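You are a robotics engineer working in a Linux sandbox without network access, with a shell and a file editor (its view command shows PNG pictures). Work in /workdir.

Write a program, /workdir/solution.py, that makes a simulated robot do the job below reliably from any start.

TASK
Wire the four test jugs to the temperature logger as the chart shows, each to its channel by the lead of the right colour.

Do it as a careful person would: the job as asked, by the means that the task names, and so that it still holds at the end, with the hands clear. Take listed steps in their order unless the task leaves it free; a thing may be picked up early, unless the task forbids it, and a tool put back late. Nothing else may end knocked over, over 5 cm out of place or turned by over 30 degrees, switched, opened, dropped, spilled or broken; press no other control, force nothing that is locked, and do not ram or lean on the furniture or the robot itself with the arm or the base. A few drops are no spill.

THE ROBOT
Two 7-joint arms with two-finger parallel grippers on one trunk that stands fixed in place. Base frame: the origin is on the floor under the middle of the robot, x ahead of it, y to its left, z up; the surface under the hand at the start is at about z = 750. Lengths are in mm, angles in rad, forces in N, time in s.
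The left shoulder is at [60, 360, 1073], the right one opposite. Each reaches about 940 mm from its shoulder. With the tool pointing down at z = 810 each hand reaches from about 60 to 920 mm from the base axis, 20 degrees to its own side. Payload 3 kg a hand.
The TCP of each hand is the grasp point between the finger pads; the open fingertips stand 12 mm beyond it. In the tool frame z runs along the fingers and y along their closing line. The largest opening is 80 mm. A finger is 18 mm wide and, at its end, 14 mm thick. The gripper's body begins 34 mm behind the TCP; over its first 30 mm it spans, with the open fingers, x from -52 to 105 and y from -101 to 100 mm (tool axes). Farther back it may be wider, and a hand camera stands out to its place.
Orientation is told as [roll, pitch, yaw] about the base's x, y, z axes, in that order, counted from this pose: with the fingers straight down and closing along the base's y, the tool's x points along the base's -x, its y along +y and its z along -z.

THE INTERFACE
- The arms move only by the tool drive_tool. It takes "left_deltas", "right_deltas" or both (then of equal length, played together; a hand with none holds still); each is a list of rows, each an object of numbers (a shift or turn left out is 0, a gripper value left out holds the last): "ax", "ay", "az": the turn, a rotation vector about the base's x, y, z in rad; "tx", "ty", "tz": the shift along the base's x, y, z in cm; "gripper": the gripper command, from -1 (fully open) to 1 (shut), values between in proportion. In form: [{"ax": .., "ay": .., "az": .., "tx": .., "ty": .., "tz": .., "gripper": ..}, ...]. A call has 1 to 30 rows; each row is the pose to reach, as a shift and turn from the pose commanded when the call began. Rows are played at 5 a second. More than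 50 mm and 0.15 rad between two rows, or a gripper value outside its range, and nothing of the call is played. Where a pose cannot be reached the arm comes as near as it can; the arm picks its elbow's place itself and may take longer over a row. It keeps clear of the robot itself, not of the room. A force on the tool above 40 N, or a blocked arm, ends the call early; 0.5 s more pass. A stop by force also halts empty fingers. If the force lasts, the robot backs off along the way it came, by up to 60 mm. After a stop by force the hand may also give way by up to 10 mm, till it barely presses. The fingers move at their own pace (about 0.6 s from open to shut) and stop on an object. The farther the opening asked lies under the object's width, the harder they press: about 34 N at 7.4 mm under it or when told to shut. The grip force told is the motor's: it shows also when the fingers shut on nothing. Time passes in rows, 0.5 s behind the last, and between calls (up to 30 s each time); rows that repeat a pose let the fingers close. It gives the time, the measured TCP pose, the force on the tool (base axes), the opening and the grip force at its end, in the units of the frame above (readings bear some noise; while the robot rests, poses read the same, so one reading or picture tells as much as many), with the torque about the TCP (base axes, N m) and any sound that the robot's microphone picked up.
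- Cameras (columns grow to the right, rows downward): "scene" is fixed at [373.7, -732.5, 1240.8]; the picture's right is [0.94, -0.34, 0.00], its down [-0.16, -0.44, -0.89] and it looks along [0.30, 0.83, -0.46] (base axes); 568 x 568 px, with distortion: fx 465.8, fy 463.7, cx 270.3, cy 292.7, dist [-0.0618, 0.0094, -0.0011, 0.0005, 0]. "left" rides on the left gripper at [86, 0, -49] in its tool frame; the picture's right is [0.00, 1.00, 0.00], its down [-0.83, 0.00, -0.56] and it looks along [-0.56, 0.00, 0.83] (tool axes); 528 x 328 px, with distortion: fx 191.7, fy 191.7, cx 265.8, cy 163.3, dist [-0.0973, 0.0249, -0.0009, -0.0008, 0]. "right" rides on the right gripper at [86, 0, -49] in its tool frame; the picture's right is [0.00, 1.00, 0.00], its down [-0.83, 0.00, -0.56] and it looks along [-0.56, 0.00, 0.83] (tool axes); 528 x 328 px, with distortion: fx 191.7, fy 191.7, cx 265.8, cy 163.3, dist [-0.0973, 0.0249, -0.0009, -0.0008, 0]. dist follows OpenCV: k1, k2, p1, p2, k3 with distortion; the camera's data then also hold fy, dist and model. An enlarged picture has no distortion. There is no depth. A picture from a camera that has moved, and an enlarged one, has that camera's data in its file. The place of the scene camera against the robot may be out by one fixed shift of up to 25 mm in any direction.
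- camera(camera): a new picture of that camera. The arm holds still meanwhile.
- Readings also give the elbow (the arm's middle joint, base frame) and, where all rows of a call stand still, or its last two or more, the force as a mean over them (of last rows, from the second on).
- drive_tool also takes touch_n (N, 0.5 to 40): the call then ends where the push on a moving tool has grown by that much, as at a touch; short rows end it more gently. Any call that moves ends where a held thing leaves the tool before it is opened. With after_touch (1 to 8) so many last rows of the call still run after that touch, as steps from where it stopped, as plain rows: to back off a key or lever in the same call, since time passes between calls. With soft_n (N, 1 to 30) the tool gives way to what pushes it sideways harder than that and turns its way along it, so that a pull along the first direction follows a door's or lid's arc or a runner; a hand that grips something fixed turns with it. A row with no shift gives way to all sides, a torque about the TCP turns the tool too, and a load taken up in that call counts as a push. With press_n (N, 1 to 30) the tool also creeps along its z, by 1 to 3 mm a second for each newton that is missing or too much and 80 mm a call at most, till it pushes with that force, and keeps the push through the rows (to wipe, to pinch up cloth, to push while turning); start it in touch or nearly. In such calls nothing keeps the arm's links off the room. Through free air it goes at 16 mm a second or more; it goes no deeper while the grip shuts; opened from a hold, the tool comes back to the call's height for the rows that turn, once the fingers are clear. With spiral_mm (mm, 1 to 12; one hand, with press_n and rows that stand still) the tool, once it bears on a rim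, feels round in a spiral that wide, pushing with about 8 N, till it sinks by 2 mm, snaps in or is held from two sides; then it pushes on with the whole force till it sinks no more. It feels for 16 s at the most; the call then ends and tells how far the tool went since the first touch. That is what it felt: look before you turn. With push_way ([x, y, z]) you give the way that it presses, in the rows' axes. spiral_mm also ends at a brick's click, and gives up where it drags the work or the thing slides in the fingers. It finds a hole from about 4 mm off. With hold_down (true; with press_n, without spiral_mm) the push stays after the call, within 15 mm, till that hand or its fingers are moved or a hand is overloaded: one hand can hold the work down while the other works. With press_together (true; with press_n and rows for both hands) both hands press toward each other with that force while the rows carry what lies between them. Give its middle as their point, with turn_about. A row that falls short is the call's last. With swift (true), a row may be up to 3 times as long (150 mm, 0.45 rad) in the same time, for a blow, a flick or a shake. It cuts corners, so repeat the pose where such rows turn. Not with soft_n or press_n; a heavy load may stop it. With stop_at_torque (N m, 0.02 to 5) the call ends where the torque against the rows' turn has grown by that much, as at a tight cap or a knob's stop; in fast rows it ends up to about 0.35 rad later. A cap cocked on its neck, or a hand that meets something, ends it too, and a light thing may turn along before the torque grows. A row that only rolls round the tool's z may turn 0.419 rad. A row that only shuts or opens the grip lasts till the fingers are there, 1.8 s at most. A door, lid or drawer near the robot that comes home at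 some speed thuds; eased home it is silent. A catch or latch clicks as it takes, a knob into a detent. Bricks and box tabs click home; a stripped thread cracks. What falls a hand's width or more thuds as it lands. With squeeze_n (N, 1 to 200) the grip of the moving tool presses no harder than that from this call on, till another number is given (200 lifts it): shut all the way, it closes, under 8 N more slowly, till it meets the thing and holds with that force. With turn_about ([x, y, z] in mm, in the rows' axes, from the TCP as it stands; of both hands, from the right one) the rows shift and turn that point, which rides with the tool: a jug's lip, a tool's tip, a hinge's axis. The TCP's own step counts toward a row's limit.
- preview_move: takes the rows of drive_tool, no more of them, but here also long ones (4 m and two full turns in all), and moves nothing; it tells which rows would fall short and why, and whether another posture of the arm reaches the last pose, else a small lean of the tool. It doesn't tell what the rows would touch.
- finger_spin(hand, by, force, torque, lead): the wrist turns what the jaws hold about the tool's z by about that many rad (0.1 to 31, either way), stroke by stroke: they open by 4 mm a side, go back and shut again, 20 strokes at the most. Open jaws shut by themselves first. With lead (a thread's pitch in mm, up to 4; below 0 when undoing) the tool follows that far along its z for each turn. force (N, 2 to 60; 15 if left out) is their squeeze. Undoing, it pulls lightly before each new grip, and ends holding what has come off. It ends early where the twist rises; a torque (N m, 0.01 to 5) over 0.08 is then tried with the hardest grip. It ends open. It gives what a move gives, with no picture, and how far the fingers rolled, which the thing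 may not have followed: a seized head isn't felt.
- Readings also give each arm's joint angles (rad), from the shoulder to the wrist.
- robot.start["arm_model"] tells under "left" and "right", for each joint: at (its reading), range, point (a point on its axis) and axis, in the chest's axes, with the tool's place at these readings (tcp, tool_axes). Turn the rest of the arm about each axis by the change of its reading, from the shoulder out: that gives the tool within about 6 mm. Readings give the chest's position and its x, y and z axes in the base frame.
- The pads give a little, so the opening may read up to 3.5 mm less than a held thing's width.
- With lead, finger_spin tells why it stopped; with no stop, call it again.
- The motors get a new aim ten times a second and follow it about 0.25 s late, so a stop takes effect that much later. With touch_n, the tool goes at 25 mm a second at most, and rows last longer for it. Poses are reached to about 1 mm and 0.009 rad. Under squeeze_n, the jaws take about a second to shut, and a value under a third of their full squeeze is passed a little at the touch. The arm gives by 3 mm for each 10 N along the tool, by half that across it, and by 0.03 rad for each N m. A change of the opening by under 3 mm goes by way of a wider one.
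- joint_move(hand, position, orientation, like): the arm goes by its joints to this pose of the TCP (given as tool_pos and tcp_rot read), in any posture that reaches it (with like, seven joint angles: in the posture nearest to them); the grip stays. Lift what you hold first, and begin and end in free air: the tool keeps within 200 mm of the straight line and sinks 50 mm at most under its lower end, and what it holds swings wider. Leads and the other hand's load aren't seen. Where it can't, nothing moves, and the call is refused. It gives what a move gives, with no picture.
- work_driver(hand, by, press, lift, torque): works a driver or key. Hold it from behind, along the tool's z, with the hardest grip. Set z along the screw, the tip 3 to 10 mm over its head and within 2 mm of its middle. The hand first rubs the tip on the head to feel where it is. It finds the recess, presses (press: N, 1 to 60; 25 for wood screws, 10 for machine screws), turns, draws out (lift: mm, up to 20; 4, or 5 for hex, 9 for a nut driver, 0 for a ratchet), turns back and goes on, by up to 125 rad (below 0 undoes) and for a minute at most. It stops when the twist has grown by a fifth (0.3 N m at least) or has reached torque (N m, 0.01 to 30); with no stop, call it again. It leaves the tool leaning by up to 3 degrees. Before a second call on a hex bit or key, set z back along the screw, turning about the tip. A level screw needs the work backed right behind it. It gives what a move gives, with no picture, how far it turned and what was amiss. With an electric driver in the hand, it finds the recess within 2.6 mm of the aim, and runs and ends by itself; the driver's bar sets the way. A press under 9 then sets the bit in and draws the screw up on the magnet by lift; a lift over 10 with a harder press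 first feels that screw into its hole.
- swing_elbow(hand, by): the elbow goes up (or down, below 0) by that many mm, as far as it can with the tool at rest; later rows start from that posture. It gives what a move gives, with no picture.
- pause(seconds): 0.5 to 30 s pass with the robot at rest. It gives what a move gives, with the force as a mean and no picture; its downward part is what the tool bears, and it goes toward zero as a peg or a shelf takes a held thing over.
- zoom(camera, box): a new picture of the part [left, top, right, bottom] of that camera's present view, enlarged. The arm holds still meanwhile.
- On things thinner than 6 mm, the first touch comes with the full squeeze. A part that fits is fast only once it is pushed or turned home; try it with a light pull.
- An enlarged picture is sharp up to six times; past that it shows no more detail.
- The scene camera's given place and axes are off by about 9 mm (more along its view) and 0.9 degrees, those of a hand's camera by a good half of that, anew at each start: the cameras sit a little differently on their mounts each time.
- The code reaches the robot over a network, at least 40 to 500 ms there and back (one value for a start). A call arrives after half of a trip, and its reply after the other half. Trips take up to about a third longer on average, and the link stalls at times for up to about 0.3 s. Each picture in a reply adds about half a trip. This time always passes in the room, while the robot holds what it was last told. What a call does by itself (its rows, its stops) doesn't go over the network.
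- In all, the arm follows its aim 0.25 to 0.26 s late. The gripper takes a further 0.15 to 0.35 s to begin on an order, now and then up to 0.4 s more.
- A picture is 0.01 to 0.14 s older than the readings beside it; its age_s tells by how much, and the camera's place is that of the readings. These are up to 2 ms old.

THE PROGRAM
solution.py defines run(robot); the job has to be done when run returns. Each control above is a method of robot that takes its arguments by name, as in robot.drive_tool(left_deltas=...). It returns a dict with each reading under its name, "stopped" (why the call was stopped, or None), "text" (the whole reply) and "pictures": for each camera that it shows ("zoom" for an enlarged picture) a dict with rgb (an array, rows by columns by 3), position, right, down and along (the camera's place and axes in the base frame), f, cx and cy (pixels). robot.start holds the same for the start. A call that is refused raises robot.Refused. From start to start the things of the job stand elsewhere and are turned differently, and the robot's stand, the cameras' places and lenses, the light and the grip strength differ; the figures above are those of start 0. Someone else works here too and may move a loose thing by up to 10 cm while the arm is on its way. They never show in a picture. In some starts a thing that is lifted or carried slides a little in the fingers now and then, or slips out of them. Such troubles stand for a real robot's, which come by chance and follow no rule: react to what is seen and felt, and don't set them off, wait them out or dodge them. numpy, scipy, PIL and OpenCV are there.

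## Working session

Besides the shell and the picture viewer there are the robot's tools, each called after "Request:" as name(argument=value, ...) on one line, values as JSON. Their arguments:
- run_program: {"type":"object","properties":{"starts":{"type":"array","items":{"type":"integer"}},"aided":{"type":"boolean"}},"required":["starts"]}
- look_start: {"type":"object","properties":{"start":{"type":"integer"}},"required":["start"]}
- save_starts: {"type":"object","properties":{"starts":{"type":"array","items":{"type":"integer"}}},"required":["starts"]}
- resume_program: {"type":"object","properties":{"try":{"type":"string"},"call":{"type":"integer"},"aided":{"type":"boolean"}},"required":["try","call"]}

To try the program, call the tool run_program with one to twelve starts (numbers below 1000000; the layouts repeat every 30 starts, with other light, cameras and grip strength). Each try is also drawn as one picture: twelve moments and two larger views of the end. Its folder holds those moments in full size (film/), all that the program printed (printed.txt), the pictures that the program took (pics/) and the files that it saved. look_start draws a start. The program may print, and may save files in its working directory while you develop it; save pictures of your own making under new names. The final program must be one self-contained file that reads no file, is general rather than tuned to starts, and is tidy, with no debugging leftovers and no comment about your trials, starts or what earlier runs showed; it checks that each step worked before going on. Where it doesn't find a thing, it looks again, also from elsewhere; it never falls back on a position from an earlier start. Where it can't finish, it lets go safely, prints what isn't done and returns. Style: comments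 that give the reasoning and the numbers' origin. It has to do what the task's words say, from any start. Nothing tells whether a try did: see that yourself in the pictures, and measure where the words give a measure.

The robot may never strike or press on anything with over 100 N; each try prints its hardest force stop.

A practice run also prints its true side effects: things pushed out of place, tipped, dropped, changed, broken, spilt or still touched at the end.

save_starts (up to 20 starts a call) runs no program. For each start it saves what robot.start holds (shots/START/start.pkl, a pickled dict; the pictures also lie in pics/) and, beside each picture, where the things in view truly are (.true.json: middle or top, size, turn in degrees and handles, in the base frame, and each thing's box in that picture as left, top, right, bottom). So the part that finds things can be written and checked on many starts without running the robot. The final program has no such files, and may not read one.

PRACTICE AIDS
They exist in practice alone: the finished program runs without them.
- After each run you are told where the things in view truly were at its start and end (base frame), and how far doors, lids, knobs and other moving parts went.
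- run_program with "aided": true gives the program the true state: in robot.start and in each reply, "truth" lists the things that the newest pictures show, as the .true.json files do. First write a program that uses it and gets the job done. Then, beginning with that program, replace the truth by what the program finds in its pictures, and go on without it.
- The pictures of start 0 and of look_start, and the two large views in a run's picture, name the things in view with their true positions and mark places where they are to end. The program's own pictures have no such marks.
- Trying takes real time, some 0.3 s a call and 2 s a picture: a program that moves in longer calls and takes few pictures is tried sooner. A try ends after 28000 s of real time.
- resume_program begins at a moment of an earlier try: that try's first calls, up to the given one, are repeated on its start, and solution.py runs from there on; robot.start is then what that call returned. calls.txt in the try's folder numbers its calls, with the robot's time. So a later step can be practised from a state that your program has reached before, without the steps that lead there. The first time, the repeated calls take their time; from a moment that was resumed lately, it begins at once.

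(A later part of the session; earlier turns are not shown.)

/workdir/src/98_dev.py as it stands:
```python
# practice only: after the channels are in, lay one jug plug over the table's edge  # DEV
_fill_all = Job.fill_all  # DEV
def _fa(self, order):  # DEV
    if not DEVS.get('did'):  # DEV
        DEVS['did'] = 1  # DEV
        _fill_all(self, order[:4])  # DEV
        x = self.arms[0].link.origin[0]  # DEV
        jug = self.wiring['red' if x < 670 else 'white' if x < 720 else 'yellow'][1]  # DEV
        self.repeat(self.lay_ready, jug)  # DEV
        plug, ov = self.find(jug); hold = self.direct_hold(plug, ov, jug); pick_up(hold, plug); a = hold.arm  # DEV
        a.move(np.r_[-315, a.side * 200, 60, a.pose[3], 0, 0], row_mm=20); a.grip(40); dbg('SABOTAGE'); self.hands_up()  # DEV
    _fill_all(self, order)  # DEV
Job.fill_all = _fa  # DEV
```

View /workdir/v/a.png

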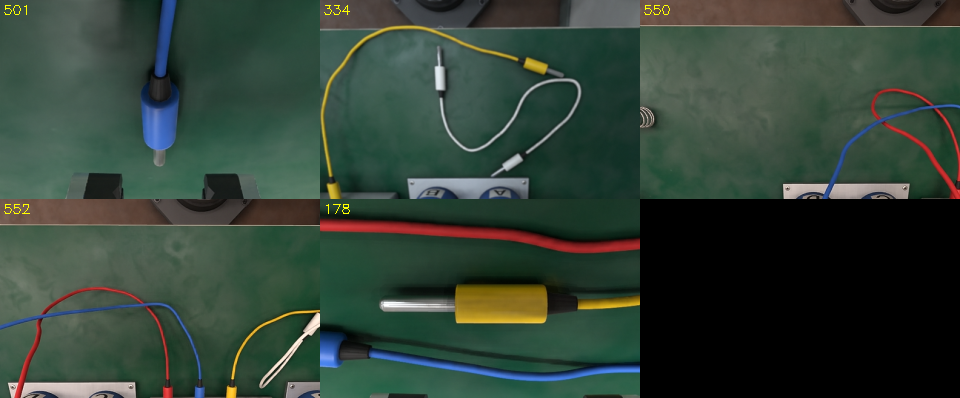

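```bash
cd /workdir && ls src dev && mv src/98_dev.py dev/ && cat build.sh && wc -l src/* && cat src/10_base.py src/05_dev.py src/99_dev.py
```

```text
dev:
cov.py
ed.py
env.py
exp1.py
exp2.py
geo.py
lg.py
lib0.py
mont.py
ov.py
sum.py
t1.py
t2.py
t3.py
t4.py
t5.py
t6.py
t7.py
t8.py

src:
05_dev.py
10_base.py
20_rig.py
30_read.py
40_plug.py
50_grasp.py
60_job.py
98_dev.py
99_dev.py
#!/bin/sh
# dev build: everything; final build: ./build.sh final
cd /workdir
if [ "$1" = final ]; then cat $(ls src/*.py | grep -v 05_dev) | grep -v '# DEV$' > solution.py; else cat src/*.py > solution.py; fi
python3 -m py_compile solution.py && wc -l solution.py
   34 src/05_dev.py
  249 src/10_base.py
  162 src/20_rig.py
  139 src/30_read.py
  181 src/40_plug.py
  315 src/50_grasp.py
  371 src/60_job.py
    5 src/99_dev.py
 1456 total
import collections
import contextlib
import itertools

import cv2
import numpy as np
from scipy import ndimage
from scipy.optimize import least_squares, linear_sum_assignment
from scipy.spatial.transform import Rotation

DEG = np.pi / 180
HANDS = ("left", "right")
SIDE = {"left": 1, "right": -1}
UP = np.array([0.0, 0.0, 1.0])

# The hand, from the robot's data sheet.
TOOL_AT_REST = np.diag([-1.0, 1.0, -1.0])
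FULL_OPENING = 80.0
FINGER_TIP, FINGER_WIDTH, FINGER_THICKNESS = 12.0, 18.0, 14.0
ROW_MM, ROW_RAD, MAX_ROWS = 45.0, 0.14, 30      # a little under the limits of a row

# Sizes of the bolted-down rig, measured with the hand cameras. Where it stands is found anew.
CHANNEL_PITCH, CHANNEL_HEIGHT, CHANNEL_RING = 50.0, 43.0, 17.0
JUG_SOCKET_HEIGHT, JUG_HOLE = 217.0, 8.5
JUG_OFFSETS = (300.0, 185.0, -185.0, -300.0)


class Trouble(Exception):
    """A step did not work; the message says what was seen or felt."""


def unit(v):
    return v / np.linalg.norm(v, axis=-1, keepdims=True)


def wrap(angle):
    return (angle + np.pi) % (2 * np.pi) - np.pi


def heading(yaw, pitch=0.0):
    return np.array([np.cos(yaw) * np.cos(pitch), np.sin(yaw) * np.cos(pitch), np.sin(pitch)])


def tool_axes(yaw, lean, roll=0.0):
    """Tool axes for a hand that faces along yaw, its fingertips swung ahead by lean."""
    return Rotation.from_euler("xyz", [roll, -lean, yaw]).as_matrix() @ TOOL_AT_REST


def pose(point, yaw=0.0, lean=0.0):
    """A pose is [x, y, z, yaw, lean, roll]. Its yaw is not wrapped: it says which way to turn."""
    return np.r_[point, yaw, lean, 0.0]


# ---------------------------------------------------------------------------- cameras and arms

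class View:
    """An enlarged (so undistorted) picture together with its pinhole camera."""

    def __init__(self, rgb, place, axes, f, centre):
        self.rgb, self.place, self.axes, self.f, self.centre = rgb, place, axes, f, centre

    def remounted(self, error):
        """The same picture from a camera shifted and turned by error, in its own axes."""
        return View(self.rgb, self.place + self.axes @ error[:3],
                    self.axes @ Rotation.from_rotvec(error[3:]).as_matrix(), self.f, self.centre)

    def project(self, points):
        local = (np.asarray(points, float) - self.place) @ self.axes
        return local[..., :2] / np.maximum(local[..., 2:], 1.0) * self.f + self.centre

    def rays(self, pixels):
        flat = (np.asarray(pixels, float) - self.centre) / self.f
        return unit(np.concatenate([flat, np.ones_like(flat[..., :1])], -1) @ self.axes.T)

    def on_plane(self, pixels, axis, value):
        """Where the pixels' rays meet the plane on which that coordinate has that value."""
        rays = self.rays(pixels)
        return self.place + rays * (value - self.place[axis]) / rays[..., axis:axis + 1]

    def shows(self, points):
        pixels = self.project(points)
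        return np.all((pixels >= 0) & (pixels <= np.array(self.rgb.shape[1::-1]) - 1), -1)

    def sample(self, points):
        """The colours at a two-dimensional array of points."""
        pixels = self.project(points).astype(np.float32)
        return cv2.remap(self.rgb.astype(np.float32), pixels[..., 0], pixels[..., 1],
                         cv2.INTER_LINEAR, borderMode=cv2.BORDER_REPLICATE)


class Link:
    """The robot, its newest readings, and the frame in which the program thinks."""

    def __init__(self, robot):
        self.robot = robot
        self.readings = robot.start
        # Until the rig is found, the origin is at table height under the robot's middle.
        self.origin, self.yaw = np.array([0.0, 0.0, 750.0]), 0.0

    @property
    def axes(self):
        return Rotation.from_euler("z", self.yaw).as_matrix()

    def from_base(self, point):
        return (np.asarray(point, float) - self.origin) @ self.axes

    def shift_frame(self, origin, yaw):
        self.origin = self.origin + self.axes @ origin
        self.yaw += yaw

    def call(self, control, **arguments):
        try:
            reply = getattr(self.robot, control)(**arguments)
        except self.robot.Refused as refusal:
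            raise Trouble(str(refusal)) from refusal
        if "left_tool_pos" in reply:
            self.readings = reply
        dbg_call(self, control, arguments, reply)  # DEV
        return reply


class Arm:
    """One arm with its gripper and hand camera."""

    def __init__(self, link, name):
        self.link, self.name, self.side = link, name, SIDE[name]
        self.mount_error = np.zeros(6)
        self.yaw = 0.0
        # Over the jugs on its own side: out of the other arm's way, and looking at the table.
        self.parking = pose([-90, self.side * 295, 280], 0, -18 * DEG)
        self.lens = link.robot.start["pictures"][name]
        axes = tool_axes(*self.pose[3:])
        self.camera_place = (link.from_base(self.lens["position"]) - self.pose[:3]) @ axes
        self.camera_axes = axes.T @ np.array([self.lens[k] for k in ("right", "down", "along")]).T

    def read(self, what):
        return self.link.readings[f"{self.name}_{what}"]

    @property
    def pose(self):
        roll, pitch, yaw = self.read("tcp_rot")
        yaw = self.yaw + wrap(yaw - self.link.yaw - self.yaw)
        return np.r_[self.link.from_base(self.read("tool_pos")), yaw, -pitch, roll]

    def rows(self, poses, openings=None):
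        """Rows count from the measured pose, so that each call takes out the last one's error."""
        now, rows = self.pose, []
        for target, opening in zip(poses, np.broadcast_to(openings, len(poses))):
            shift = self.link.axes @ (target[:3] - now[:3]) / 10
            turn = Rotation.from_matrix(tool_axes(*target[3:]) @ tool_axes(*now[3:]).T)
            values = np.r_[shift, self.link.axes @ turn.as_rotvec()].tolist()
            rows.append(dict(zip(("tx", "ty", "tz", "ax", "ay", "az"), values)))
            if opening is not None:
                rows[-1]["gripper"] = float(1 - 2 * opening / FULL_OPENING)
        return rows

    def steps(self, waypoints, row_mm=ROW_MM, row_rad=ROW_RAD):
        steps, last = [], self.pose
        for point in waypoints:
            gap = point - last
            count = max(np.linalg.norm(gap[:3]) / row_mm, np.linalg.norm(gap[3:]) / row_rad, 1)
            steps += list(np.linspace(last, point, int(np.ceil(count)) + 1)[1:])
            last = point
        return steps

    def drive(self, poses, openings=None, **options):
        rows = {f"{self.name}_deltas": self.rows(poses, openings)}
        self.yaw = (self.pose[3] + poses[-1][3]) / 2
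        reply = self.link.call("drive_tool", **rows, **options)
        self.yaw = self.pose[3]
        return reply

    def move(self, *waypoints, opening=None, row_mm=ROW_MM):
        """Go through free air; raises Trouble if the arm is stopped or falls short."""
        steps = self.steps(waypoints, row_mm)
        per_call = int(3.0 / ROW_RAD)       # keeps a call's turn under half a circle
        for first in range(0, len(steps), per_call):
            reply = self.drive(steps[first:first + per_call], opening)
            if reply["stopped"]:
                raise Trouble(reply["stopped"])
        miss = self.pose - waypoints[-1]
        if np.linalg.norm(miss[:3]) > 12 or np.linalg.norm(miss[3:]) > 4 * DEG:
            raise Trouble(f"the {self.name} arm fell short of a pose")

    def settle(self, target, within=0.6):
        """A move ends up to 3 mm off; short moves take that out."""
        for _ in range(3):
            if np.linalg.norm(self.pose[:3] - target[:3]) > within:
                self.move(target)

    def is_wound(self):
        return abs(self.read("joint angles")[2]) > 0.3

    def unwind(self):
        """Bring the elbow back over the line from shoulder to wrist, with the tool at rest.

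        Rows let the elbow drift to one side; when the hand then rises, it swings out to the wall.
        """
        if self.is_wound():
            with contextlib.suppress(Trouble):      # refused when it is as high as it goes
                self.link.call("swing_elbow", hand=self.name, by=150)

    def reset_posture(self, point, lean):
        """Go by the joints to a point in free air, with the elbow up and no joint twisted."""
        position = self.link.origin + self.link.axes @ point
        self.link.call("joint_move", hand=self.name, position=position.tolist(),
                       orientation=[0.0, -float(lean), 0.0], like=[0, 0, 0, 2.0, 0, 1.2, 0])
        self.yaw = 0.0

    def park(self):
        self.move(self.parking, opening=FULL_OPENING)
        self.unwind()
        if self.is_wound():     # an upright upper arm can be twisted without the elbow showing it
            self.reset_posture(self.parking[:3], self.parking[4])

    def is_parked(self):
        return np.linalg.norm((self.pose - self.parking)[:3]) < 15

    def reaches(self, *waypoints):
        rows = self.rows(self.steps(waypoints, 200, 0.7))
        reply = self.link.call("preview_move", **{f"{self.name}_deltas": rows})
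        if reply.get(f"{self.name} hand would fall short"): dbg('preview', reply['text'][:300])  # DEV
        return not reply.get(f"{self.name} hand would fall short")

    def grip(self, opening, **options):
        self.drive([self.pose] * 2, opening, **options)
        return self.read("gripper_width")

    def look(self, points, margin=0.0):
        """An enlarged picture that takes in these points and margin mm around them."""
        now, lens = self.pose, self.lens
        in_tool = (np.reshape(points, (-1, 3)) - now[:3]) @ tool_axes(*now[3:])
        local = (in_tool - self.camera_place) @ self.camera_axes
        local = np.vstack([local + [margin, margin, 0], local - [margin, margin, 0]])
        flat = np.clip(local[:, :2] / np.maximum(local[:, 2:], 1.0), -1.6, 1.6)
        k1, k2 = lens.get("dist", (0, 0))[:2]
        r2 = np.sum(flat ** 2, 1, keepdims=True)
        pixels = flat * (1 + k1 * r2 + k2 * r2 ** 2) * lens["f"] + [lens["cx"], lens["cy"]]
        size = np.array(lens["rgb"].shape[1::-1])
        low = np.clip(pixels.min(0), 0, size - 40)
        high = np.clip(pixels.max(0), low + 40, size)
        box = [int(round(v)) for v in (*low, *high)]
        picture = self.link.call("zoom", camera=self.name, box=box)["pictures"]["zoom"]
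        axes = self.link.axes.T @ np.array([picture[k] for k in ("right", "down", "along")]).T
        view = View(picture["rgb"], self.link.from_base(picture["position"]), axes, picture["f"],
                    np.array([picture["cx"], picture["cy"]]))
        dbg_view(self, view.remounted(self.mount_error))  # DEV
        return view.remounted(self.mount_error)

import pickle, sys, time
import numpy as np
np.set_printoptions(suppress=True, linewidth=200, precision=2)
DEVS = dict(n=0, truth=None, views=[], t=0)
def dbg(*a):
    with open('log.txt', 'a') as f: print(f"[{DEVS['n']} {DEVS['t']:.0f}s]", *a, file=f)
def dbg_call(link, control, arguments, reply):
    if control != 'preview_move': DEVS['n'] += 1
    DEVS['t'] = link.readings['t']
    if reply.get('pictures'): DEVS['truth'] = reply.get('truth')
    with open('trace.txt', 'a') as f:
        if control in ('drive_tool', 'joint_move', 'swing_elbow'):
            h = arguments.get('hand') or ('left' if 'left_deltas' in arguments else 'right')
            print(DEVS['n'], reply['t'], h[0], np.round(link.from_base(reply[h + '_tool_pos']), 1), np.round(np.degrees(reply[h + '_tcp_rot'][::-1])), 'F', reply[h + '_wrist_force'], 'w', reply[h + '_gripper_width'], np.round(reply[h + '_joint angles'], 1), 'el', round(link.from_base(reply[h + '_elbow'])[1]), {k: v for k, v in arguments.items() if 'deltas' not in k} or '', [l[:150] for l in reply['text'].split('\n') if not l.startswith(('left', 'right', 'chest', 't:', 'stops so'))] or '', file=f)
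def dbg_view(arm, view):
    import cv2
    fr = sys._getframe(2); tag = fr.f_code.co_name
    link = arm.link
    truth = [dict(name=t['name'].split()[0], c=link.from_base(t['centre']), yaw=t['yaw'], tilt=t.get('tilt')) for t in DEVS['truth'] or [] if 'plug' in t['name']]
    for t in truth:
        ends = [link.from_base(c) for l in DEVS['truth'] if l['name'] == t['name'] + ' lead' for c in l['corners']]
        if ends: t['tail'] = min(ends, key=lambda e: np.linalg.norm(e - t['c']))
    DEVS['plugs'] = truth
    d = dict(n=DEVS['n'], tag=tag, hand=arm.name, png=cv2.imencode('.png', view.rgb)[1], place=view.place, axes=view.axes, f=view.f, centre=view.centre, pose=arm.pose, origin=link.origin, yaw=link.yaw, truth=truth, width=arm.read('gripper_width'),
             loc={k: v for k, v in fr.f_locals.items() if isinstance(v, (str, int, float)) or (isinstance(v, np.ndarray) and v.size < 40)})
    with open('views.pkl', 'ab') as f: pickle.dump(d, f)
def DEV_truth(p):
    T = [t for t in DEVS.get('plugs') or [] if t['name'] == p.colour and 'tail' in t]
    if not T: return None
    t = min(T, key=lambda t: np.linalg.norm(t['c'] - p.place)); d = unit(t['c'] - t['tail'])
    return Plug('', np.r_[t['c'] - 9 * d, np.arctan2(d[1], d[0]), np.arcsin(d[2])])
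import builtins
def print(*a, **k):
    builtins.print(*a, **k) if 'file' in k else dbg('PRINT', *a)
_run = run  # DEV
def run(robot):  # DEV
    import traceback  # DEV
    try: _run(robot)  # DEV
    except Exception as e: dbg('TROUBLE x x CRASH', e); dbg(traceback.format_exc())  # DEV
```

```bash
cd /workdir && cat src/50_grasp.py
```

```text
# ---------------------------------------------------------------------------- holding plugs

# Holds as (part, turn, lean, skew) of the hand against the plug, in degrees. Leaning the hand back
# and skewing it get the fingers closer to the rig, but take the wrist near its limits.
SIDE_HOLD = ("sides", 0, 15, 0)
EASY_HOLDS = [("sides", 0, 8, 0), ("pin", 0, 8, 0)] + [
    ("ends", turn, lean, 0) for lean in (5, 15, 23, 30) for turn in (-90, 90)]
TIGHT_HOLDS = [("ends", turn, lean, skew) for skew in (-8, 8, -16, 16) for lean in (23, 30, 38)
               for turn in (-90, 90)]


def shifted(hand_pose, by):
    return hand_pose + np.r_[by, 0, 0, 0]


class Hold:
    """One way for one hand to hold a plug, as the hand's pose in the plug's own axes.

    By its sides, the pin is free and the camera sees along it: the hold for plugging in. But each
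    finger needs bare table, so a plug under another lead is first drawn out by its pin. And the
    hand is 200 mm wide, so a plug near the jugs is first moved by its two end faces, with the
    fingertips resting on the cone and the pin.
    """

    def __init__(self, arm, kind=SIDE_HOLD):
        self.arm, (self.part, turn, lean, skew) = arm, kind
        self.turn = Rotation.from_euler("zyz", [skew, -lean, turn], degrees=True)
        # 7 mm behind the body's middle keeps the hand off the logger when the plug is home.
        self.offset, self.width, self.opening = {
            "sides": (np.array([-7.0, 0, 7]), 2 * BODY_RADIUS, 26),
            "pin": (np.array([31.0, 0, 7]), 2 * PIN_RADIUS, 18),
            "ends": (self.turn.apply((FINGER_TIP + 4.5) * UP), 2 * BODY_END, 43)}[self.part]

    def finger_spots(self):
        """Spots (along, across) beside the plug where the fingers need bare table."""
        spots = itertools.product((-9, 0, 9), (-1, 1), (0, 7, FINGER_THICKNESS))
        return [(self.offset[0] + 3 + along, side * (self.opening / 2 + across))
                for along, side, across in spots]

    def has_room(self, plug, room):
        return (self.part == "ends"
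                or room(footprint(plug.place, plug.yaw, self.finger_spots())).min() > 2.5)

    def hand_pose(self, place, yaw, pitch=0.0, roll=0.0):
        plug_axes = Rotation.from_euler("xyz", [roll, -pitch, yaw])
        roll, pitch, yaw = (plug_axes * self.turn).as_euler("xyz")
        middle = -self.arm.side * 40 * DEG      # of the wrist's range, which favours inward turns
        return np.r_[place + plug_axes.apply(self.offset), middle + wrap(yaw - middle), -pitch, roll]

    def on(self, plug):
        """The pose for this plug; a pitch under 3 degrees is within what the fit can tell."""
        return self.hand_pose(plug.place, plug.yaw, plug.pitch * (abs(plug.pitch) > 3 * DEG))

    def holds(self):
        return -4.5 < self.arm.read("gripper_width") - self.width < 2     # the pads give

    def measure(self, view, colour):
        """Update the hold from a picture of the plug in the fingers; returns that plug."""
        now = self.arm.pose
        hand = Rotation.from_matrix(tool_axes(*now[3:]) @ TOOL_AT_REST)
        plug_axes = hand * self.turn.inv()
        roll, pitch, yaw = plug_axes.as_euler("xyz")
        guess = Plug(colour, np.r_[now[:3] - plug_axes.apply(self.offset), yaw, -pitch])
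        plug = fit_plug([OutlineMatcher(view, colour)], guess, [5, 1, 3, 1.5, 10],
                        (1.6, 0.8, 0.4, 0.25))
        dbg('in hand', plug, 'guess', guess, 'true', DEV_truth(plug))  # DEV
        if plug.match < 0.42:
            raise Trouble("the plug cannot be made out in the fingers")
        inverse = Rotation.from_euler("xyz", [roll, -plug.pitch, plug.yaw]).inv()
        self.turn, self.offset = inverse * hand, inverse.apply(now[:3] - plug.place)
        return plug


def hand_hull(opening):
    """Points on the outside of the hand in tool axes: fingers, body, front block and camera."""
    points = [(x, side * (opening / 2 + y), z) for x in (-9, 9) for side in (-1, 1)
              for y, z in ((0, FINGER_TIP), (FINGER_THICKNESS, FINGER_TIP), (26, -34))]
    points += [(x * np.interp(abs(y), (60, 101), (31, 22)), y, z) for x in (-1, 0, 1)
               for y in np.linspace(-101, 101, 15) for z in (-34, -95)]
    points += [(x, y, z) for x, z in ((-52, -45), (-52, -82), (105, -51), (114, -80))
               for y in (-25, 0, 25)]
    return np.array(points)


def clearance(hand_pose, opening, sockets, loops):
    """How far the hand is from the wall, the logger, the jugs, the plugs that are in, and loops.

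    The hand comes from above, so the room under each of these is closed to it too.
    """
    x, y, z = (hand_pose[:3] + hand_hull(opening) @ tool_axes(*hand_pose[3:]).T).T
    gaps = [TABLE_END - np.abs(y), np.max([-x, np.abs(y) - 110, z - 96], 0)]
    gaps += [np.maximum(np.hypot(x - 31, y - jug) - 43, z - 238) for jug in JUG_OFFSETS]
    gaps += [np.max([-55 - x, np.abs(y - s.place[1]) - 10, z - s.place[2] - 10], 0)
             for s in sockets if s.filled]
    # A finished lead stands out from its jug in a loop, which swings up to 60 mm to the outside.
    gaps += [np.maximum(np.sign(jug.place[1]) * (y - jug.place[1]) - 56, z - 230) for jug in loops]
    return np.min(gaps)


def footprint(places, yaws, spots):
    """Where spots (along, across) of plugs at these places and yaws lie on the table."""
    turned = np.exp(1j * np.asarray(yaws))[..., None] * (np.array(spots) @ [1, 1j])
    return np.asarray(places)[..., None, :2] + np.stack([turned.real, turned.imag], -1)


def way_down(arm, target):
    """Waypoints from a hand's parking place to 40 mm short of a pose on the table.

    High up the hand keeps its wrist forward, or the upper arm would have to lean backward. It
    turns only low down, and 140 mm from the rig, where any yaw is clear of the jugs.
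    """
    hover = shifted(target, -40 * tool_axes(*target[3:])[:, 2])
    y = np.clip(hover[1], -440, 440)
    return (pose([-110, arm.side * max(arm.side * y, 100), 270], 0, -18 * DEG),
            pose([-140, y, 135], 0, -12 * DEG), np.r_[-140, y, 105, hover[3:]], hover)


def lower_to_touch(arm, target):
    """Feel the way down to a plug, whose height is known to about 3 mm; tells if it touched.

    The table's height is known to 1 mm, so the fingertips stop just short of it.
    """
    above, bottom, lean = shifted(target, 7 * UP), shifted(target, -7 * UP), abs(target[4])
    bottom[2] = max(bottom[2], FINGER_TIP * np.cos(lean) + FINGER_WIDTH / 2 * np.sin(lean) + 1.5)
    if arm.drive(arm.steps([above], 4.0), touch_n=6)["stopped"]:
        return True
    arm.settle(above, 0.8)
    return bool(arm.drive(arm.steps([bottom], 1.0), touch_n=3.5)["stopped"])


def pick_up(hold, plug):
    """Take the plug and lift it a little; returns the pose at which it was taken."""
    arm = hold.arm
    arm.move(*way_down(arm, hold.on(plug)), opening=hold.opening, row_mm=35)
    # A second picture from another angle gives the height, and shows if the plug was moved.
    close = OutlineMatcher(arm.look([plug.at(RELIEF_END), plug.at(PIN_END)], 22), plug.colour)
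    plug = fit_plug([*plug.matchers, close], plug, [3, 3, 5, 4, 7], (3, 2, 1, 0.6))
    dbg('close', plug, 'true', DEV_truth(plug))  # DEV
    if plug.match < 0.45:
        raise Trouble("the plug is no longer where it was seen")
    target = hold.on(plug)
    touched = lower_to_touch(arm, target)
    dbg('touch at', (arm.pose - target)[:3], touched)  # DEV
    if arm.pose[2] > target[2] + 6:
        raise Trouble("something is in the fingers' way")
    if hold.part == "ends":
        # The faces stand only 3 mm above the cone, so the fingertips must stay down as they shut.
        arm.drive([arm.pose] * 7, [hold.opening] * 5 + [0, 0], press_n=4)
    else:
        if touched:
            arm.move(shifted(arm.pose, 0.8 * UP))
        arm.grip(0)
    taken = arm.pose
    dbg('width', arm.read('gripper_width'))  # DEV
    if not hold.holds():
        arm.grip(hold.opening)
        raise Trouble("the fingers did not close on the plug")
    arm.move(way_down(arm, taken)[-1], row_mm=20)
    return taken


def put_down(hold, target):
    arm = hold.arm
    hover = way_down(arm, target)[-1]
    arm.move(hover, row_mm=25)
    if not hold.holds():
        raise Trouble("the plug slipped out of the fingers")
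    lower_to_touch(arm, target)
    arm.grip(hold.opening)
    arm.move(hover, row_mm=20)


def let_go(arm):
    """After a step that failed, set down whatever the fingers still hold."""
    width, now = arm.read("gripper_width"), arm.pose
    if arm.read("gripper_force") < 10:
        return
    with contextlib.suppress(Trouble):      # a caught lead is better let go where it is
        if width > 3 and now[2] > 40:
            arm.move(np.r_[min(now[0], -150), now[1:]], row_mm=15)
            arm.move(np.r_[arm.pose[:2], min(now[2], 60), now[3:]], row_mm=25)
            arm.drive(arm.steps([np.r_[arm.pose[:2], 17, now[3:]]], 2.0), touch_n=5)
    arm.grip(width + 12)


def go_up(arm):
    """From wherever the empty hand is, back from the rig and up to its parking place."""
    now = arm.pose
    high, middle, low, hover = way_down(arm, now)
    try:
        if now[2] < 40:
            arm.move(hover, row_mm=20)
        if now[2] < 200:
            arm.move(np.r_[low[:2], max(low[2], now[2]), now[3:]], middle)
            arm.unwind()
            arm.move(high)
        arm.park()
    except Trouble:
        dbg('TROUBLE go up', sys.exc_info()[1])  # DEV
        # A joint is at its end, or the elbow is out at the wall.
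        now = arm.pose
        arm.unwind()
        arm.drive(arm.steps([np.r_[-170, np.clip(now[1], -280, 280), 320, now[3:]]], 30))
        arm.reset_posture([-150, arm.side * 260, 340], 0)
        arm.park()


# ---------------------------------------------------------------------------- plugging in

OFF_PLUG = [-10.0, 0.0, 35.0]       # along the fingers, till their tips are clear of the plug


def before_socket(hold, socket, depth, roll):
    """The hand's pose when the pin's tip is that deep in the socket."""
    return hold.hand_pose(socket.place + [depth - PIN_END, 0, 0], 0, 0, roll)


def way_to_socket(hold, start, socket, roll):
    """Waypoints from just over the table.

    The hand sets off for the socket as it rises, so as not to drag the lead's other end, and
    does its turning well away from the jugs.
    """
    front = shifted(before_socket(hold, socket, -16, roll), -8 * UP)     # so the socket shows
    aside = start[1] + np.clip((front[1] - start[1]) / 2, -150, 150)
    return (np.r_[-140, aside, 125, front[3:]],
            np.r_[-105, front[1], max(front[2], 125), front[3:]], front)


def push_home(hold, socket, roll):
    """Push in a plug that is lined up with its socket, and let go of it if it snaps in.

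    A pin slides in against under 5 N for its first half, then against about 12 N till it snaps.
    """
    arm, heard = hold.arm, ""

    def depth():
        return arm.pose[0] - before_socket(hold, socket, 0, roll)[0]

    for goal, force in ((12, 8), (PIN_END - BODY_END + 10, 24)):
        target = before_socket(hold, socket, max(goal, depth() + 1), roll)
        reply = arm.drive(arm.steps([target], 2.0), touch_n=force)
        heard += reply["text"]
        dbg('push', goal, 'reached', round(depth(), 1), arm.read('wrist_force'), bool(reply['stopped']), 'snap' in heard)  # DEV
        if depth() < 6:
            # The tip bears on the rim: feel round for the hole.
            heard += arm.drive([arm.pose] * 2, press_n=8, spiral_mm=5,
                               push_way=arm.link.axes[:, 0].tolist())["text"]
            dbg('SPIRAL', arm.pose - target)  # DEV
            if depth() < 6:
                return
            hold.offset[1:] += Rotation.from_euler("x", -roll).apply((arm.pose - target)[:3])[1:]
    if "snap" in heard:
        socket.filled = True
        # The arm gives about 1 mm for 4.5 N; take that off before opening.
        arm.drive([shifted(arm.pose, [min(arm.read("wrist_force")[0], 0) / 4.5, 0, 0])])
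        arm.grip(hold.opening)
        arm.move(shifted(arm.pose, OFF_PLUG), row_mm=15)


def plug_in(hold, socket, roll):
    """Carry the held plug to its socket, push it home and let go."""
    arm = hold.arm
    way = way_to_socket(hold, arm.pose, socket, roll)
    arm.move(way[0], row_mm=30)
    arm.unwind()
    arm.move(*way[1:], row_mm=30)
    for _ in range(2):
        # The plug may have slid in the fingers. Seeing it and the socket in one picture also
        # cancels what is left of the camera's error.
        view = arm.look([arm.pose[:3] - 5 * UP], 26)
        if not hold.holds():
            raise Trouble("the plug slipped out of the fingers")
        hold.measure(view, socket.colour)
        seen = socket_centre(view, socket.place, socket.diameter, 4)
        dbg('socket seen', None if seen is None else seen - socket.place, 'offset', hold.offset)  # DEV
        if seen is not None:
            socket.place = seen
        near = before_socket(hold, socket, -6, roll)
        if not 5 * DEG < near[4] < 35 * DEG or hold.offset[0] > 1:
            raise Trouble("the plug has slid too far in the fingers")
        arm.settle(near)
        push_home(hold, socket, roll)
        if socket.filled:
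            return
        arm.move(near, way[-1], row_mm=6)
    raise Trouble("the plug did not snap in")


def grip_in_socket(hold, place, roll):
    """Take hold of a plug that sticks in a socket, with its middle at that place."""
    arm, target = hold.arm, hold.hand_pose(place, 0, 0, roll)
    over = shifted(target, OFF_PLUG)
    arm.move(np.r_[-105, over[1], 280, over[3:]], np.r_[-105, over[1], max(over[2], 125), over[3:]],
             over, opening=hold.opening, row_mm=25)
    arm.settle(over, 1.0)
    arm.move(target, row_mm=8)
    arm.settle(target)
    arm.grip(0)
    if not hold.holds():
        raise Trouble("the fingers found no plug in the socket")


def hoist(arm):
    """Lift the held lead till it hangs free, and lower its other end on the hand's own side.

    A lead hangs 600 mm from the fingers, and 50 mm behind them. The hand goes slowly, so that
    it does not swing, and inward on its way down, so that the plug falls over pointing outward.
    """
    start, landing = arm.pose[1], arm.side * 370
    arm.move(pose([-120, start, 300], 0, 30 * DEG), pose([-100, start, 650], 0, 60 * DEG),
             row_mm=20)
    arm.move(pose([-100, landing, 650], 0, 60 * DEG), pose([-100, landing, 570], 0, 60 * DEG),
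             pose([-140, (start + landing) / 2, 300], 0, 30 * DEG), row_mm=10)
```

```bash
cd /workdir && cat src/60_job.py
```

```text
# ---------------------------------------------------------------------------- the job

LEAD_REACH = 440.0      # from one socket; a lead is 550 mm long, and its bends take the rest


def overhang(places, channel):
    """How far a lead's slack stands over the table's edge, with its loose plug at these places.

    The cable is stiff: it runs straight out from the channel to a bend, and from there straight
    to the plug, 590 mm in all. Slack of 50 mm stays put; twice that can drag the plug off.
    """
    out, aside = -places[..., 0], places[..., 1] - channel.place[1]
    return (590 ** 2 - out ** 2 - aside ** 2) / (2 * (590 - out)) + TABLE_EDGE


def cable_gap(places, yaws, plugs):
    """How near to these plugs the last 200 mm of a lead pass, with its end at places and yaws."""
    cable = footprint(places, yaws, [(along, 0) for along in range(-200, 41, 20)])
    gaps = [np.linalg.norm(cable - plug.at(along)[:2], axis=-1).min(-1)
            for plug in plugs for along in (-10, 35)]
    return np.min(gaps, 0) if gaps else np.inf


def gets_down(arm, *targets):
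    return arm.reaches(*way_down(arm, targets[0]), *targets)


class Job:
    """Decides which plug goes next, by which hand and which hold."""

    def __init__(self, arms, wiring):
        self.arms, self.wiring = arms, wiring
        self.sockets = [socket for pair in wiring.values() for socket in pair]
        self.jugs = [jug for _, jug in wiring.values()]
        self.failures = 0       # of the step in hand
        self.rescues = collections.Counter()
        self.last_shifted = None
        self.rolls = {socket: {} for socket in self.sockets}
        # Tilting a hand about the plug, towards its own shoulder, lets it reach further across.
        for socket, arm in itertools.product(self.sockets, arms):
            for roll in (0, -arm.side * 15 * DEG):
                poses = [before_socket(Hold(arm), socket, depth, roll) for depth in (-60, 45)]
                if arm.side * socket.place[1] > -120 and arm.reaches(*poses):
                    self.rolls[socket][arm] = roll
                    break
        dbg('rolls', {s.name: {a.name: round(r / DEG) for a, r in v.items()} for s, v in self.rolls.items()})  # DEV

    def arm_at(self, y):
        return self.arms[0 if y > 0 else 1]

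    def other_end(self, socket):
        return next(other for other in self.wiring[socket.colour] if other is not socket)

    def side_of(self, socket):
        """A jug gets the end of its lead that lies on its side, the channel the other one."""
        jug = self.wiring[socket.colour][1]
        return np.sign(jug.place[1]) * (1 if socket is jug else -1)

    def overview(self, arm, aside=None):
        """Look down from the parking place, or from that far to the hand's own side."""
        if aside is not None:
            arm.move(pose([-90, arm.side * aside, 290], 0, -18 * DEG))
        y = arm.pose[1]
        overview = Overview(arm.look([[TABLE_EDGE - 35, y - 240, 0], [10, y + 240, 0]]))
        if aside is not None:
            arm.park()
        return overview

    def search(self, socket):
        """The loose plug for this socket and the overview that shows it, or None."""
        side, seen = self.side_of(socket), []
        near, far = self.arm_at(side), self.arm_at(-side)
        for arm, aside in ((near, None), (near, 60), (far, None), (near, 420), (far, 60)):
            overview = self.overview(arm, aside)
            for plug in overview.plugs(socket.colour)[:2]:
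                if all(np.linalg.norm(plug.place - known.place) > 25 for known, _ in seen):
                    seen.append((plug, overview))
            dbg('find', socket.name, arm.name, aside, [p for p, _ in seen], 'true', [DEV_truth(p) for p, _ in seen])  # DEV
            seen.sort(key=lambda found: -side * found[0].place[1])
            # A lone plug on the far side is the other end, unless that one is plugged in.
            if seen and (len(seen) > 1 or side * seen[0][0].place[1] > 0
                         or self.other_end(socket).filled):
                return seen[0]
        return None

    def find(self, socket):
        """As search; but a plug that is hidden or hard by the rig is fetched by its other end."""
        other, found = self.other_end(socket), self.search(socket)
        rescue = self.lay_anew if other.filled else self.tug
        kinds = EASY_HOLDS + TIGHT_HOLDS if other.filled else EASY_HOLDS
        while not (found and self.holds_for(*found, kinds)) and self.rescues[socket, rescue] < 2:
            self.rescues[socket, rescue] += 1
            dbg('tug')  # DEV
            rescue(other)
            self.hands_up()
            found = self.search(socket)
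        if not (found or other.filled or socket in self.jugs):
            found = self.search(other)      # the ends are alike; the jug's is fetched later
        if not found:
            raise Trouble("it is not to be seen")
        return found

    def tug(self, socket):
        """Draw a lead along the table by this socket's plug."""
        found = self.search(socket)
        if found:
            self.shift(*found, socket, draw=110)

    def lay_anew(self, socket):
        """Unplug a lead, lay its loose end on the open table, and plug it in again."""
        hold, roll = self.own_hold(socket)
        socket.filled = False
        grip_in_socket(hold, socket.place - [BODY_END, 0, 0], roll)
        hold.arm.move(before_socket(hold, socket, -20, roll), row_mm=3)
        hoist(hold.arm)
        plug_in(hold, socket, roll)

    def own_hold(self, socket):
        arm = self.arm_at(socket.place[1])
        return Hold(arm), self.rolls[socket].get(arm, 0)

    def could_fall(self, plug, socket):
        """Whether the plug is at the table's edge, or the weight of its slack may drag it off."""
        return (min(plug.place[0], plug.at(PIN_END)[0]) < TABLE_EDGE + 20
                or (socket in self.jugs and overhang(plug.place, self.other_end(socket)) > 45))

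    def is_clear(self, hold, target, loops=()):
        """Whether the hand can come down to that pose, as far as rig, wrist and wall go."""
        # The elbow follows the tool's axis; tilted outward, it is the first to reach the wall.
        tilt = -tool_axes(*target[3:])[1, 2]
        return (-160 * DEG < hold.arm.side * target[3] < 118 * DEG
                and hold.arm.side * target[1] > -200
                and (tilt < 0.1 or target[1] + 500 * tilt < TABLE_END - 120)
                and all(clearance(p, hold.opening, self.sockets, loops) > 4
                        for p in (target, *way_down(hold.arm, target))))

    def holds_for(self, plug, overview, kinds):
        """Those holds that have room at this plug, the nearer hand's first."""
        own, room = self.arm_at(plug.place[1]), overview.room_beside(plug, edge_counts=False)
        holds = [Hold(arm, kind) for arm in (own, self.arm_at(-own.side)) for kind in kinds]
        return [hold for hold in holds
                if hold.has_room(plug, room) and self.is_clear(hold, hold.on(plug))]

    def direct_hold(self, plug, overview, socket, loops=()):
        """A hold by the sides with which a hand can take the plug to its socket, or None."""
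        # A cable across the pin would be carried along and pinched against the socket.
        beside_pin = list(itertools.product(range(17, 48, 6), (-8, 8)))
        room = overview.room_beside(plug, edge_counts=False)
        if room(footprint(plug.place, plug.yaw, beside_pin)).reshape(-1, 2).min(0).max() < 2:
            return None
        for hold in self.holds_for(plug, overview, [SIDE_HOLD]):
            target = hold.on(plug)
            if (hold.arm in self.rolls[socket] and self.is_clear(hold, target, loops)
                    and gets_down(hold.arm, target)):
                return hold
        return None

    def is_good_place(self, place, yaw, socket):
        """Whether a plug put down like that could then be taken straight to its socket."""
        # Let go, a plug may roll by 8 mm, turn by 6 degrees or spring back by 14 mm.
        landings = [(place + [8, 0, 0], yaw - 6 * DEG), (place + [8, 0, 0], yaw + 6 * DEG),
                    (place - 14 * heading(yaw), yaw)]
        loops = self.inner_jugs(socket)
        return any(all(self.is_clear(hold, hold.hand_pose(*at), loops) for at in landings)
                   and gets_down(hold.arm, hold.hand_pose(place, yaw))
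                   for hold in map(Hold, self.rolls[socket]))

    def better_places(self, plug, overview, socket, draw):
        """Good places and yaws for the plug, the best first and each 25 mm from those before.

        A cable is springy, so a plug stays put best if it is drawn rather than pushed, and
        points away from where the cable lay some 170 mm behind it.
        """
        other = self.other_end(socket)
        grid = level_grid([TABLE_EDGE + 45, -448], [-70, 449], 8.0, BODY_RADIUS).reshape(-1, 3)
        if other.filled:
            grid = grid[np.linalg.norm(grid - other.place, axis=1) < LEAD_REACH]
        bends = (0, -15, 15, -30, 30)
        places, bend = np.repeat(grid, len(bends), 0), np.tile(bends, len(grid))
        offsets = (places - plug.at(-170))[:, :2]
        yaws = np.arctan2(offsets[:, 1], offsets[:, 0]) + bend * DEG
        pull = np.hypot(*offsets.T) - 170
        spots = Hold(None).finger_spots() + [(along, 0) for along in range(-30, 50, 10)]
        room = overview.room_beside(plug, edge_counts=True)(footprint(places, yaws, spots)).min(1)
        # Each drawback counts as so many mm of extra way.
        cost = (np.linalg.norm(places - plug.place, axis=1) + 3 * np.maximum(draw - pull, 0)
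                + 2.5 * np.abs(bend) + 15 * np.maximum(12 - room, 0) + 200 * (room < 5)
                + 6 * np.maximum(35 - cable_gap(places, yaws, overview.other_plugs(plug)), 0)
                + 6 * np.maximum(overhang(places, other) - 15, 0) * (socket in self.jugs))
        tried = [plug.place]
        for index in np.argsort(cost):
            place, yaw = places[index], yaws[index]
            if (np.linalg.norm(place - tried, axis=1).min() > 25
                    and self.is_good_place(place, yaw, socket)):
                tried.append(place)
                DEVS['place'] = f'{place} {yaw / DEG:.0f} room {room[index]:.0f} pull {pull[index]:.0f} bend {bend[index]}'  # DEV
                yield place, yaw

    def shift(self, plug, overview, socket, draw=0):
        """Move a plug to where it can be taken to its socket; tells whether a hand could."""
        holds = self.holds_for(plug, overview, EASY_HOLDS + TIGHT_HOLDS)
        places = self.better_places(plug, overview, socket, draw) if holds else ()
        for place, yaw in itertools.islice(places, 8):
            for hold in np.roll(holds, -self.failures):     # after a failure, the next best
                source, target = hold.on(plug), hold.hand_pose(place, yaw)
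                if self.is_clear(hold, target) and gets_down(hold.arm, source, target):
                    dbg('place', DEVS['place'], hold.part, np.round(source[3:] / DEG))  # DEV
                    self.last_shifted = socket
                    pick_up(hold, plug)
                    put_down(hold, target)
                    return True
        return False

    def free(self, plug, overview, socket):
        """Shift the plug; or, if that has just been done, a lead that still lies across it."""
        for other in overview.other_plugs(plug) if self.last_shifted is socket else ():
            its_sockets = [s for s in self.wiring[other.colour] if not s.filled]
            if its_sockets and cable_gap(other.place, other.yaw, [plug]) < 30:
                its_socket = max(its_sockets, key=lambda s: self.side_of(s) * other.place[1])
                dbg('neighbour', other)  # DEV
                if self.shift(other, overview, its_socket):
                    return
        if not self.shift(plug, overview, socket):
            raise Trouble("no hand can get at it")

    def inner_jugs(self, socket):
        """The jugs whose loops will stand in front of the table where this socket's plug lies."""
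        return [jug for jug in self.jugs if socket.place[1] / jug.place[1] > 1]

    def lay_ready(self, socket):
        """Tell whether the plug lies safe, ready and outside the loops to come; else shift it."""
        (plug, overview), loops = self.find(socket), self.inner_jugs(socket)
        if not self.could_fall(plug, socket) and self.direct_hold(plug, overview, socket, loops):
            return True
        self.free(plug, overview, socket)
        return False

    def fill(self, socket):
        """Plug in that socket's plug, or else shift it; tells whether it is in."""
        plug, overview = self.find(socket)
        hold = self.direct_hold(plug, overview, socket)
        if hold is None:
            self.free(plug, overview, socket)
            return False
        taken = pick_up(hold, plug)
        try:
            plug_in(hold, socket, self.rolls[socket][hold.arm])
        except Trouble:
            if hold.holds():
                hold.arm.move(*way_to_socket(Hold(hold.arm), taken, socket, 0)[-2::-1], row_mm=25)
                put_down(hold, taken)
            raise
        return True

    def push_back(self, socket, plug):
        """Push home a plug that has worked part of the way out of its socket."""
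        hold, roll = self.own_hold(socket)
        grip_in_socket(hold, np.r_[plug.place[0], socket.place[1:]], roll)
        push_home(hold, socket, roll)
        return True

    def hands_up(self):
        for arm in self.arms:
            if not arm.is_parked():
                let_go(arm)
                go_up(arm)

    def repeat(self, step, socket, *more):
        """Repeat a step until it reports that it is through, or has failed four times."""
        self.failures = 0
        for _ in range(9):
            try:
                if socket.filled or step(socket, *more):
                    return
            except Trouble as trouble:
                print(f"The {socket.colour} plug for {socket.name}: {trouble}.")
                dbg('TROUBLE', socket.name, trouble)  # DEV
                self.failures += 1
                if self.failures == 4:
                    return
            finally:
                self.hands_up()

    def prepare(self):
        """Secure the plugs that could fall or be out of reach; returns the sockets in order.

        Channels go first, as a lead that hangs from a jug bars the hand's way to the table.
        Leads go from the rig outward, so that no loop is hooked round a later lead, and inner
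        jugs before outer ones, whose leads pass in front of them.
        """
        overviews = {arm: self.overview(arm) for arm in self.arms}
        distance = dict.fromkeys(self.wiring, 0.0)
        for socket in self.sockets:
            overview = overviews[self.arm_at(self.side_of(socket))]
            plugs = overview.plugs(socket.colour)
            dbg('first', plugs)  # DEV
            distance[socket.colour] -= plugs[0].place[0] if plugs else TABLE_EDGE / 2
            if not (plugs and self.holds_for(plugs[0], overview, EASY_HOLDS)
                    and not self.could_fall(plugs[0], socket)):
                self.repeat(self.lay_ready, socket)
        channels = [self.wiring[colour][0] for colour in sorted(distance, key=distance.get)]
        return channels + sorted(self.jugs, key=lambda jug: abs(jug.place[1]))

    def fill_all(self, order):
        for socket in order:
            # A hand that reaches under a finished loop would catch it and pull a plug out.
            # Laying one plug ready can disturb its neighbour, hence twice.
            outer = [jug for jug in self.jugs if socket in self.inner_jugs(jug)]
            for jug in [socket, *outer] * 2 if outer and not socket.filled else ():
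                self.repeat(self.lay_ready, jug)
            self.repeat(self.fill, socket)

    def plugs_in(self, sockets, point):
        """What sits in these sockets, seen from above, where a gap behind the socket shows."""
        arm = self.arm_at(point[1])
        arm.move(pose(point, 0, -10 * DEG))
        view = arm.look([socket.place - [25, 0, 0] for socket in sockets], 35)
        arm.park()
        return [fit_plug([OutlineMatcher(view, socket.colour)],
                         Plug(socket.colour, np.r_[socket.place - [BODY_END + 4, 0, 0], 0, 0]),
                         [8, 1, 0.5, 1.5, 1], (2, 1, 0.6)) for socket in sockets]

    def inspect(self):
        """Check that each plug is still home, from a second place if the first leaves a doubt."""
        for middle, points in ((240, ([-60, 240, 340], [-45, 300, 330])),
                               (0, ([-70, 90, 290], [-70, -90, 290])),
                               (-240, ([-60, -240, 340], [-45, -300, 330]))):
            doubts = {s: [] for s in self.sockets if abs(s.place[1] - middle) < 120}
            for point in points:
                sockets = list(doubts)
                for socket, plug in zip(sockets, self.plugs_in(sockets, point) if sockets else ()):
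                    # The fit is good to about 2 mm; with its pin hidden a plug matches 0.6 or so.
                    gap = socket.place[0] - plug.at(BODY_END)[0]
                    dbg('inspect', socket.name, [round(-gap, 1), 0], round(plug.match, 2), DEV_truth(plug))  # DEV
                    socket.filled = plug.match > 0.4 and gap < 4
                    doubts[socket].append(plug)
                    if socket.filled:
                        del doubts[socket]
            for socket, plugs in doubts.items():
                plug = max(plugs, key=lambda plug: plug.match)
                if plug.match > 0.4:
                    self.repeat(self.push_back, socket, plug)

    def do(self):
        order = self.prepare()
        for _ in range(3):
            self.fill_all(order)
            self.inspect()
            if all(socket.filled for socket in self.sockets):
                break


def run(robot):
    link = Link(robot)
    arms = [Arm(link, hand) for hand in HANDS]
    try:
        job = Job(arms, read_wiring(arms, survey(link, arms)))
    except Trouble as trouble:
        print(f"Not done: no lead is plugged in, because {trouble}.")
        dbg('TROUBLE x x', trouble)  # DEV
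        return
    dbg('origin', link.origin, link.yaw / DEG)  # DEV
    try:
        job.do()
    except Trouble as trouble:
        print(f"Cannot go on: {trouble}.")
        dbg('TROUBLE x x END', trouble)  # DEV
    for socket in job.sockets:
        state = "is in" if socket.filled else "is NOT in"
        print(f"The {socket.colour} lead {state} {socket.name}.")
```

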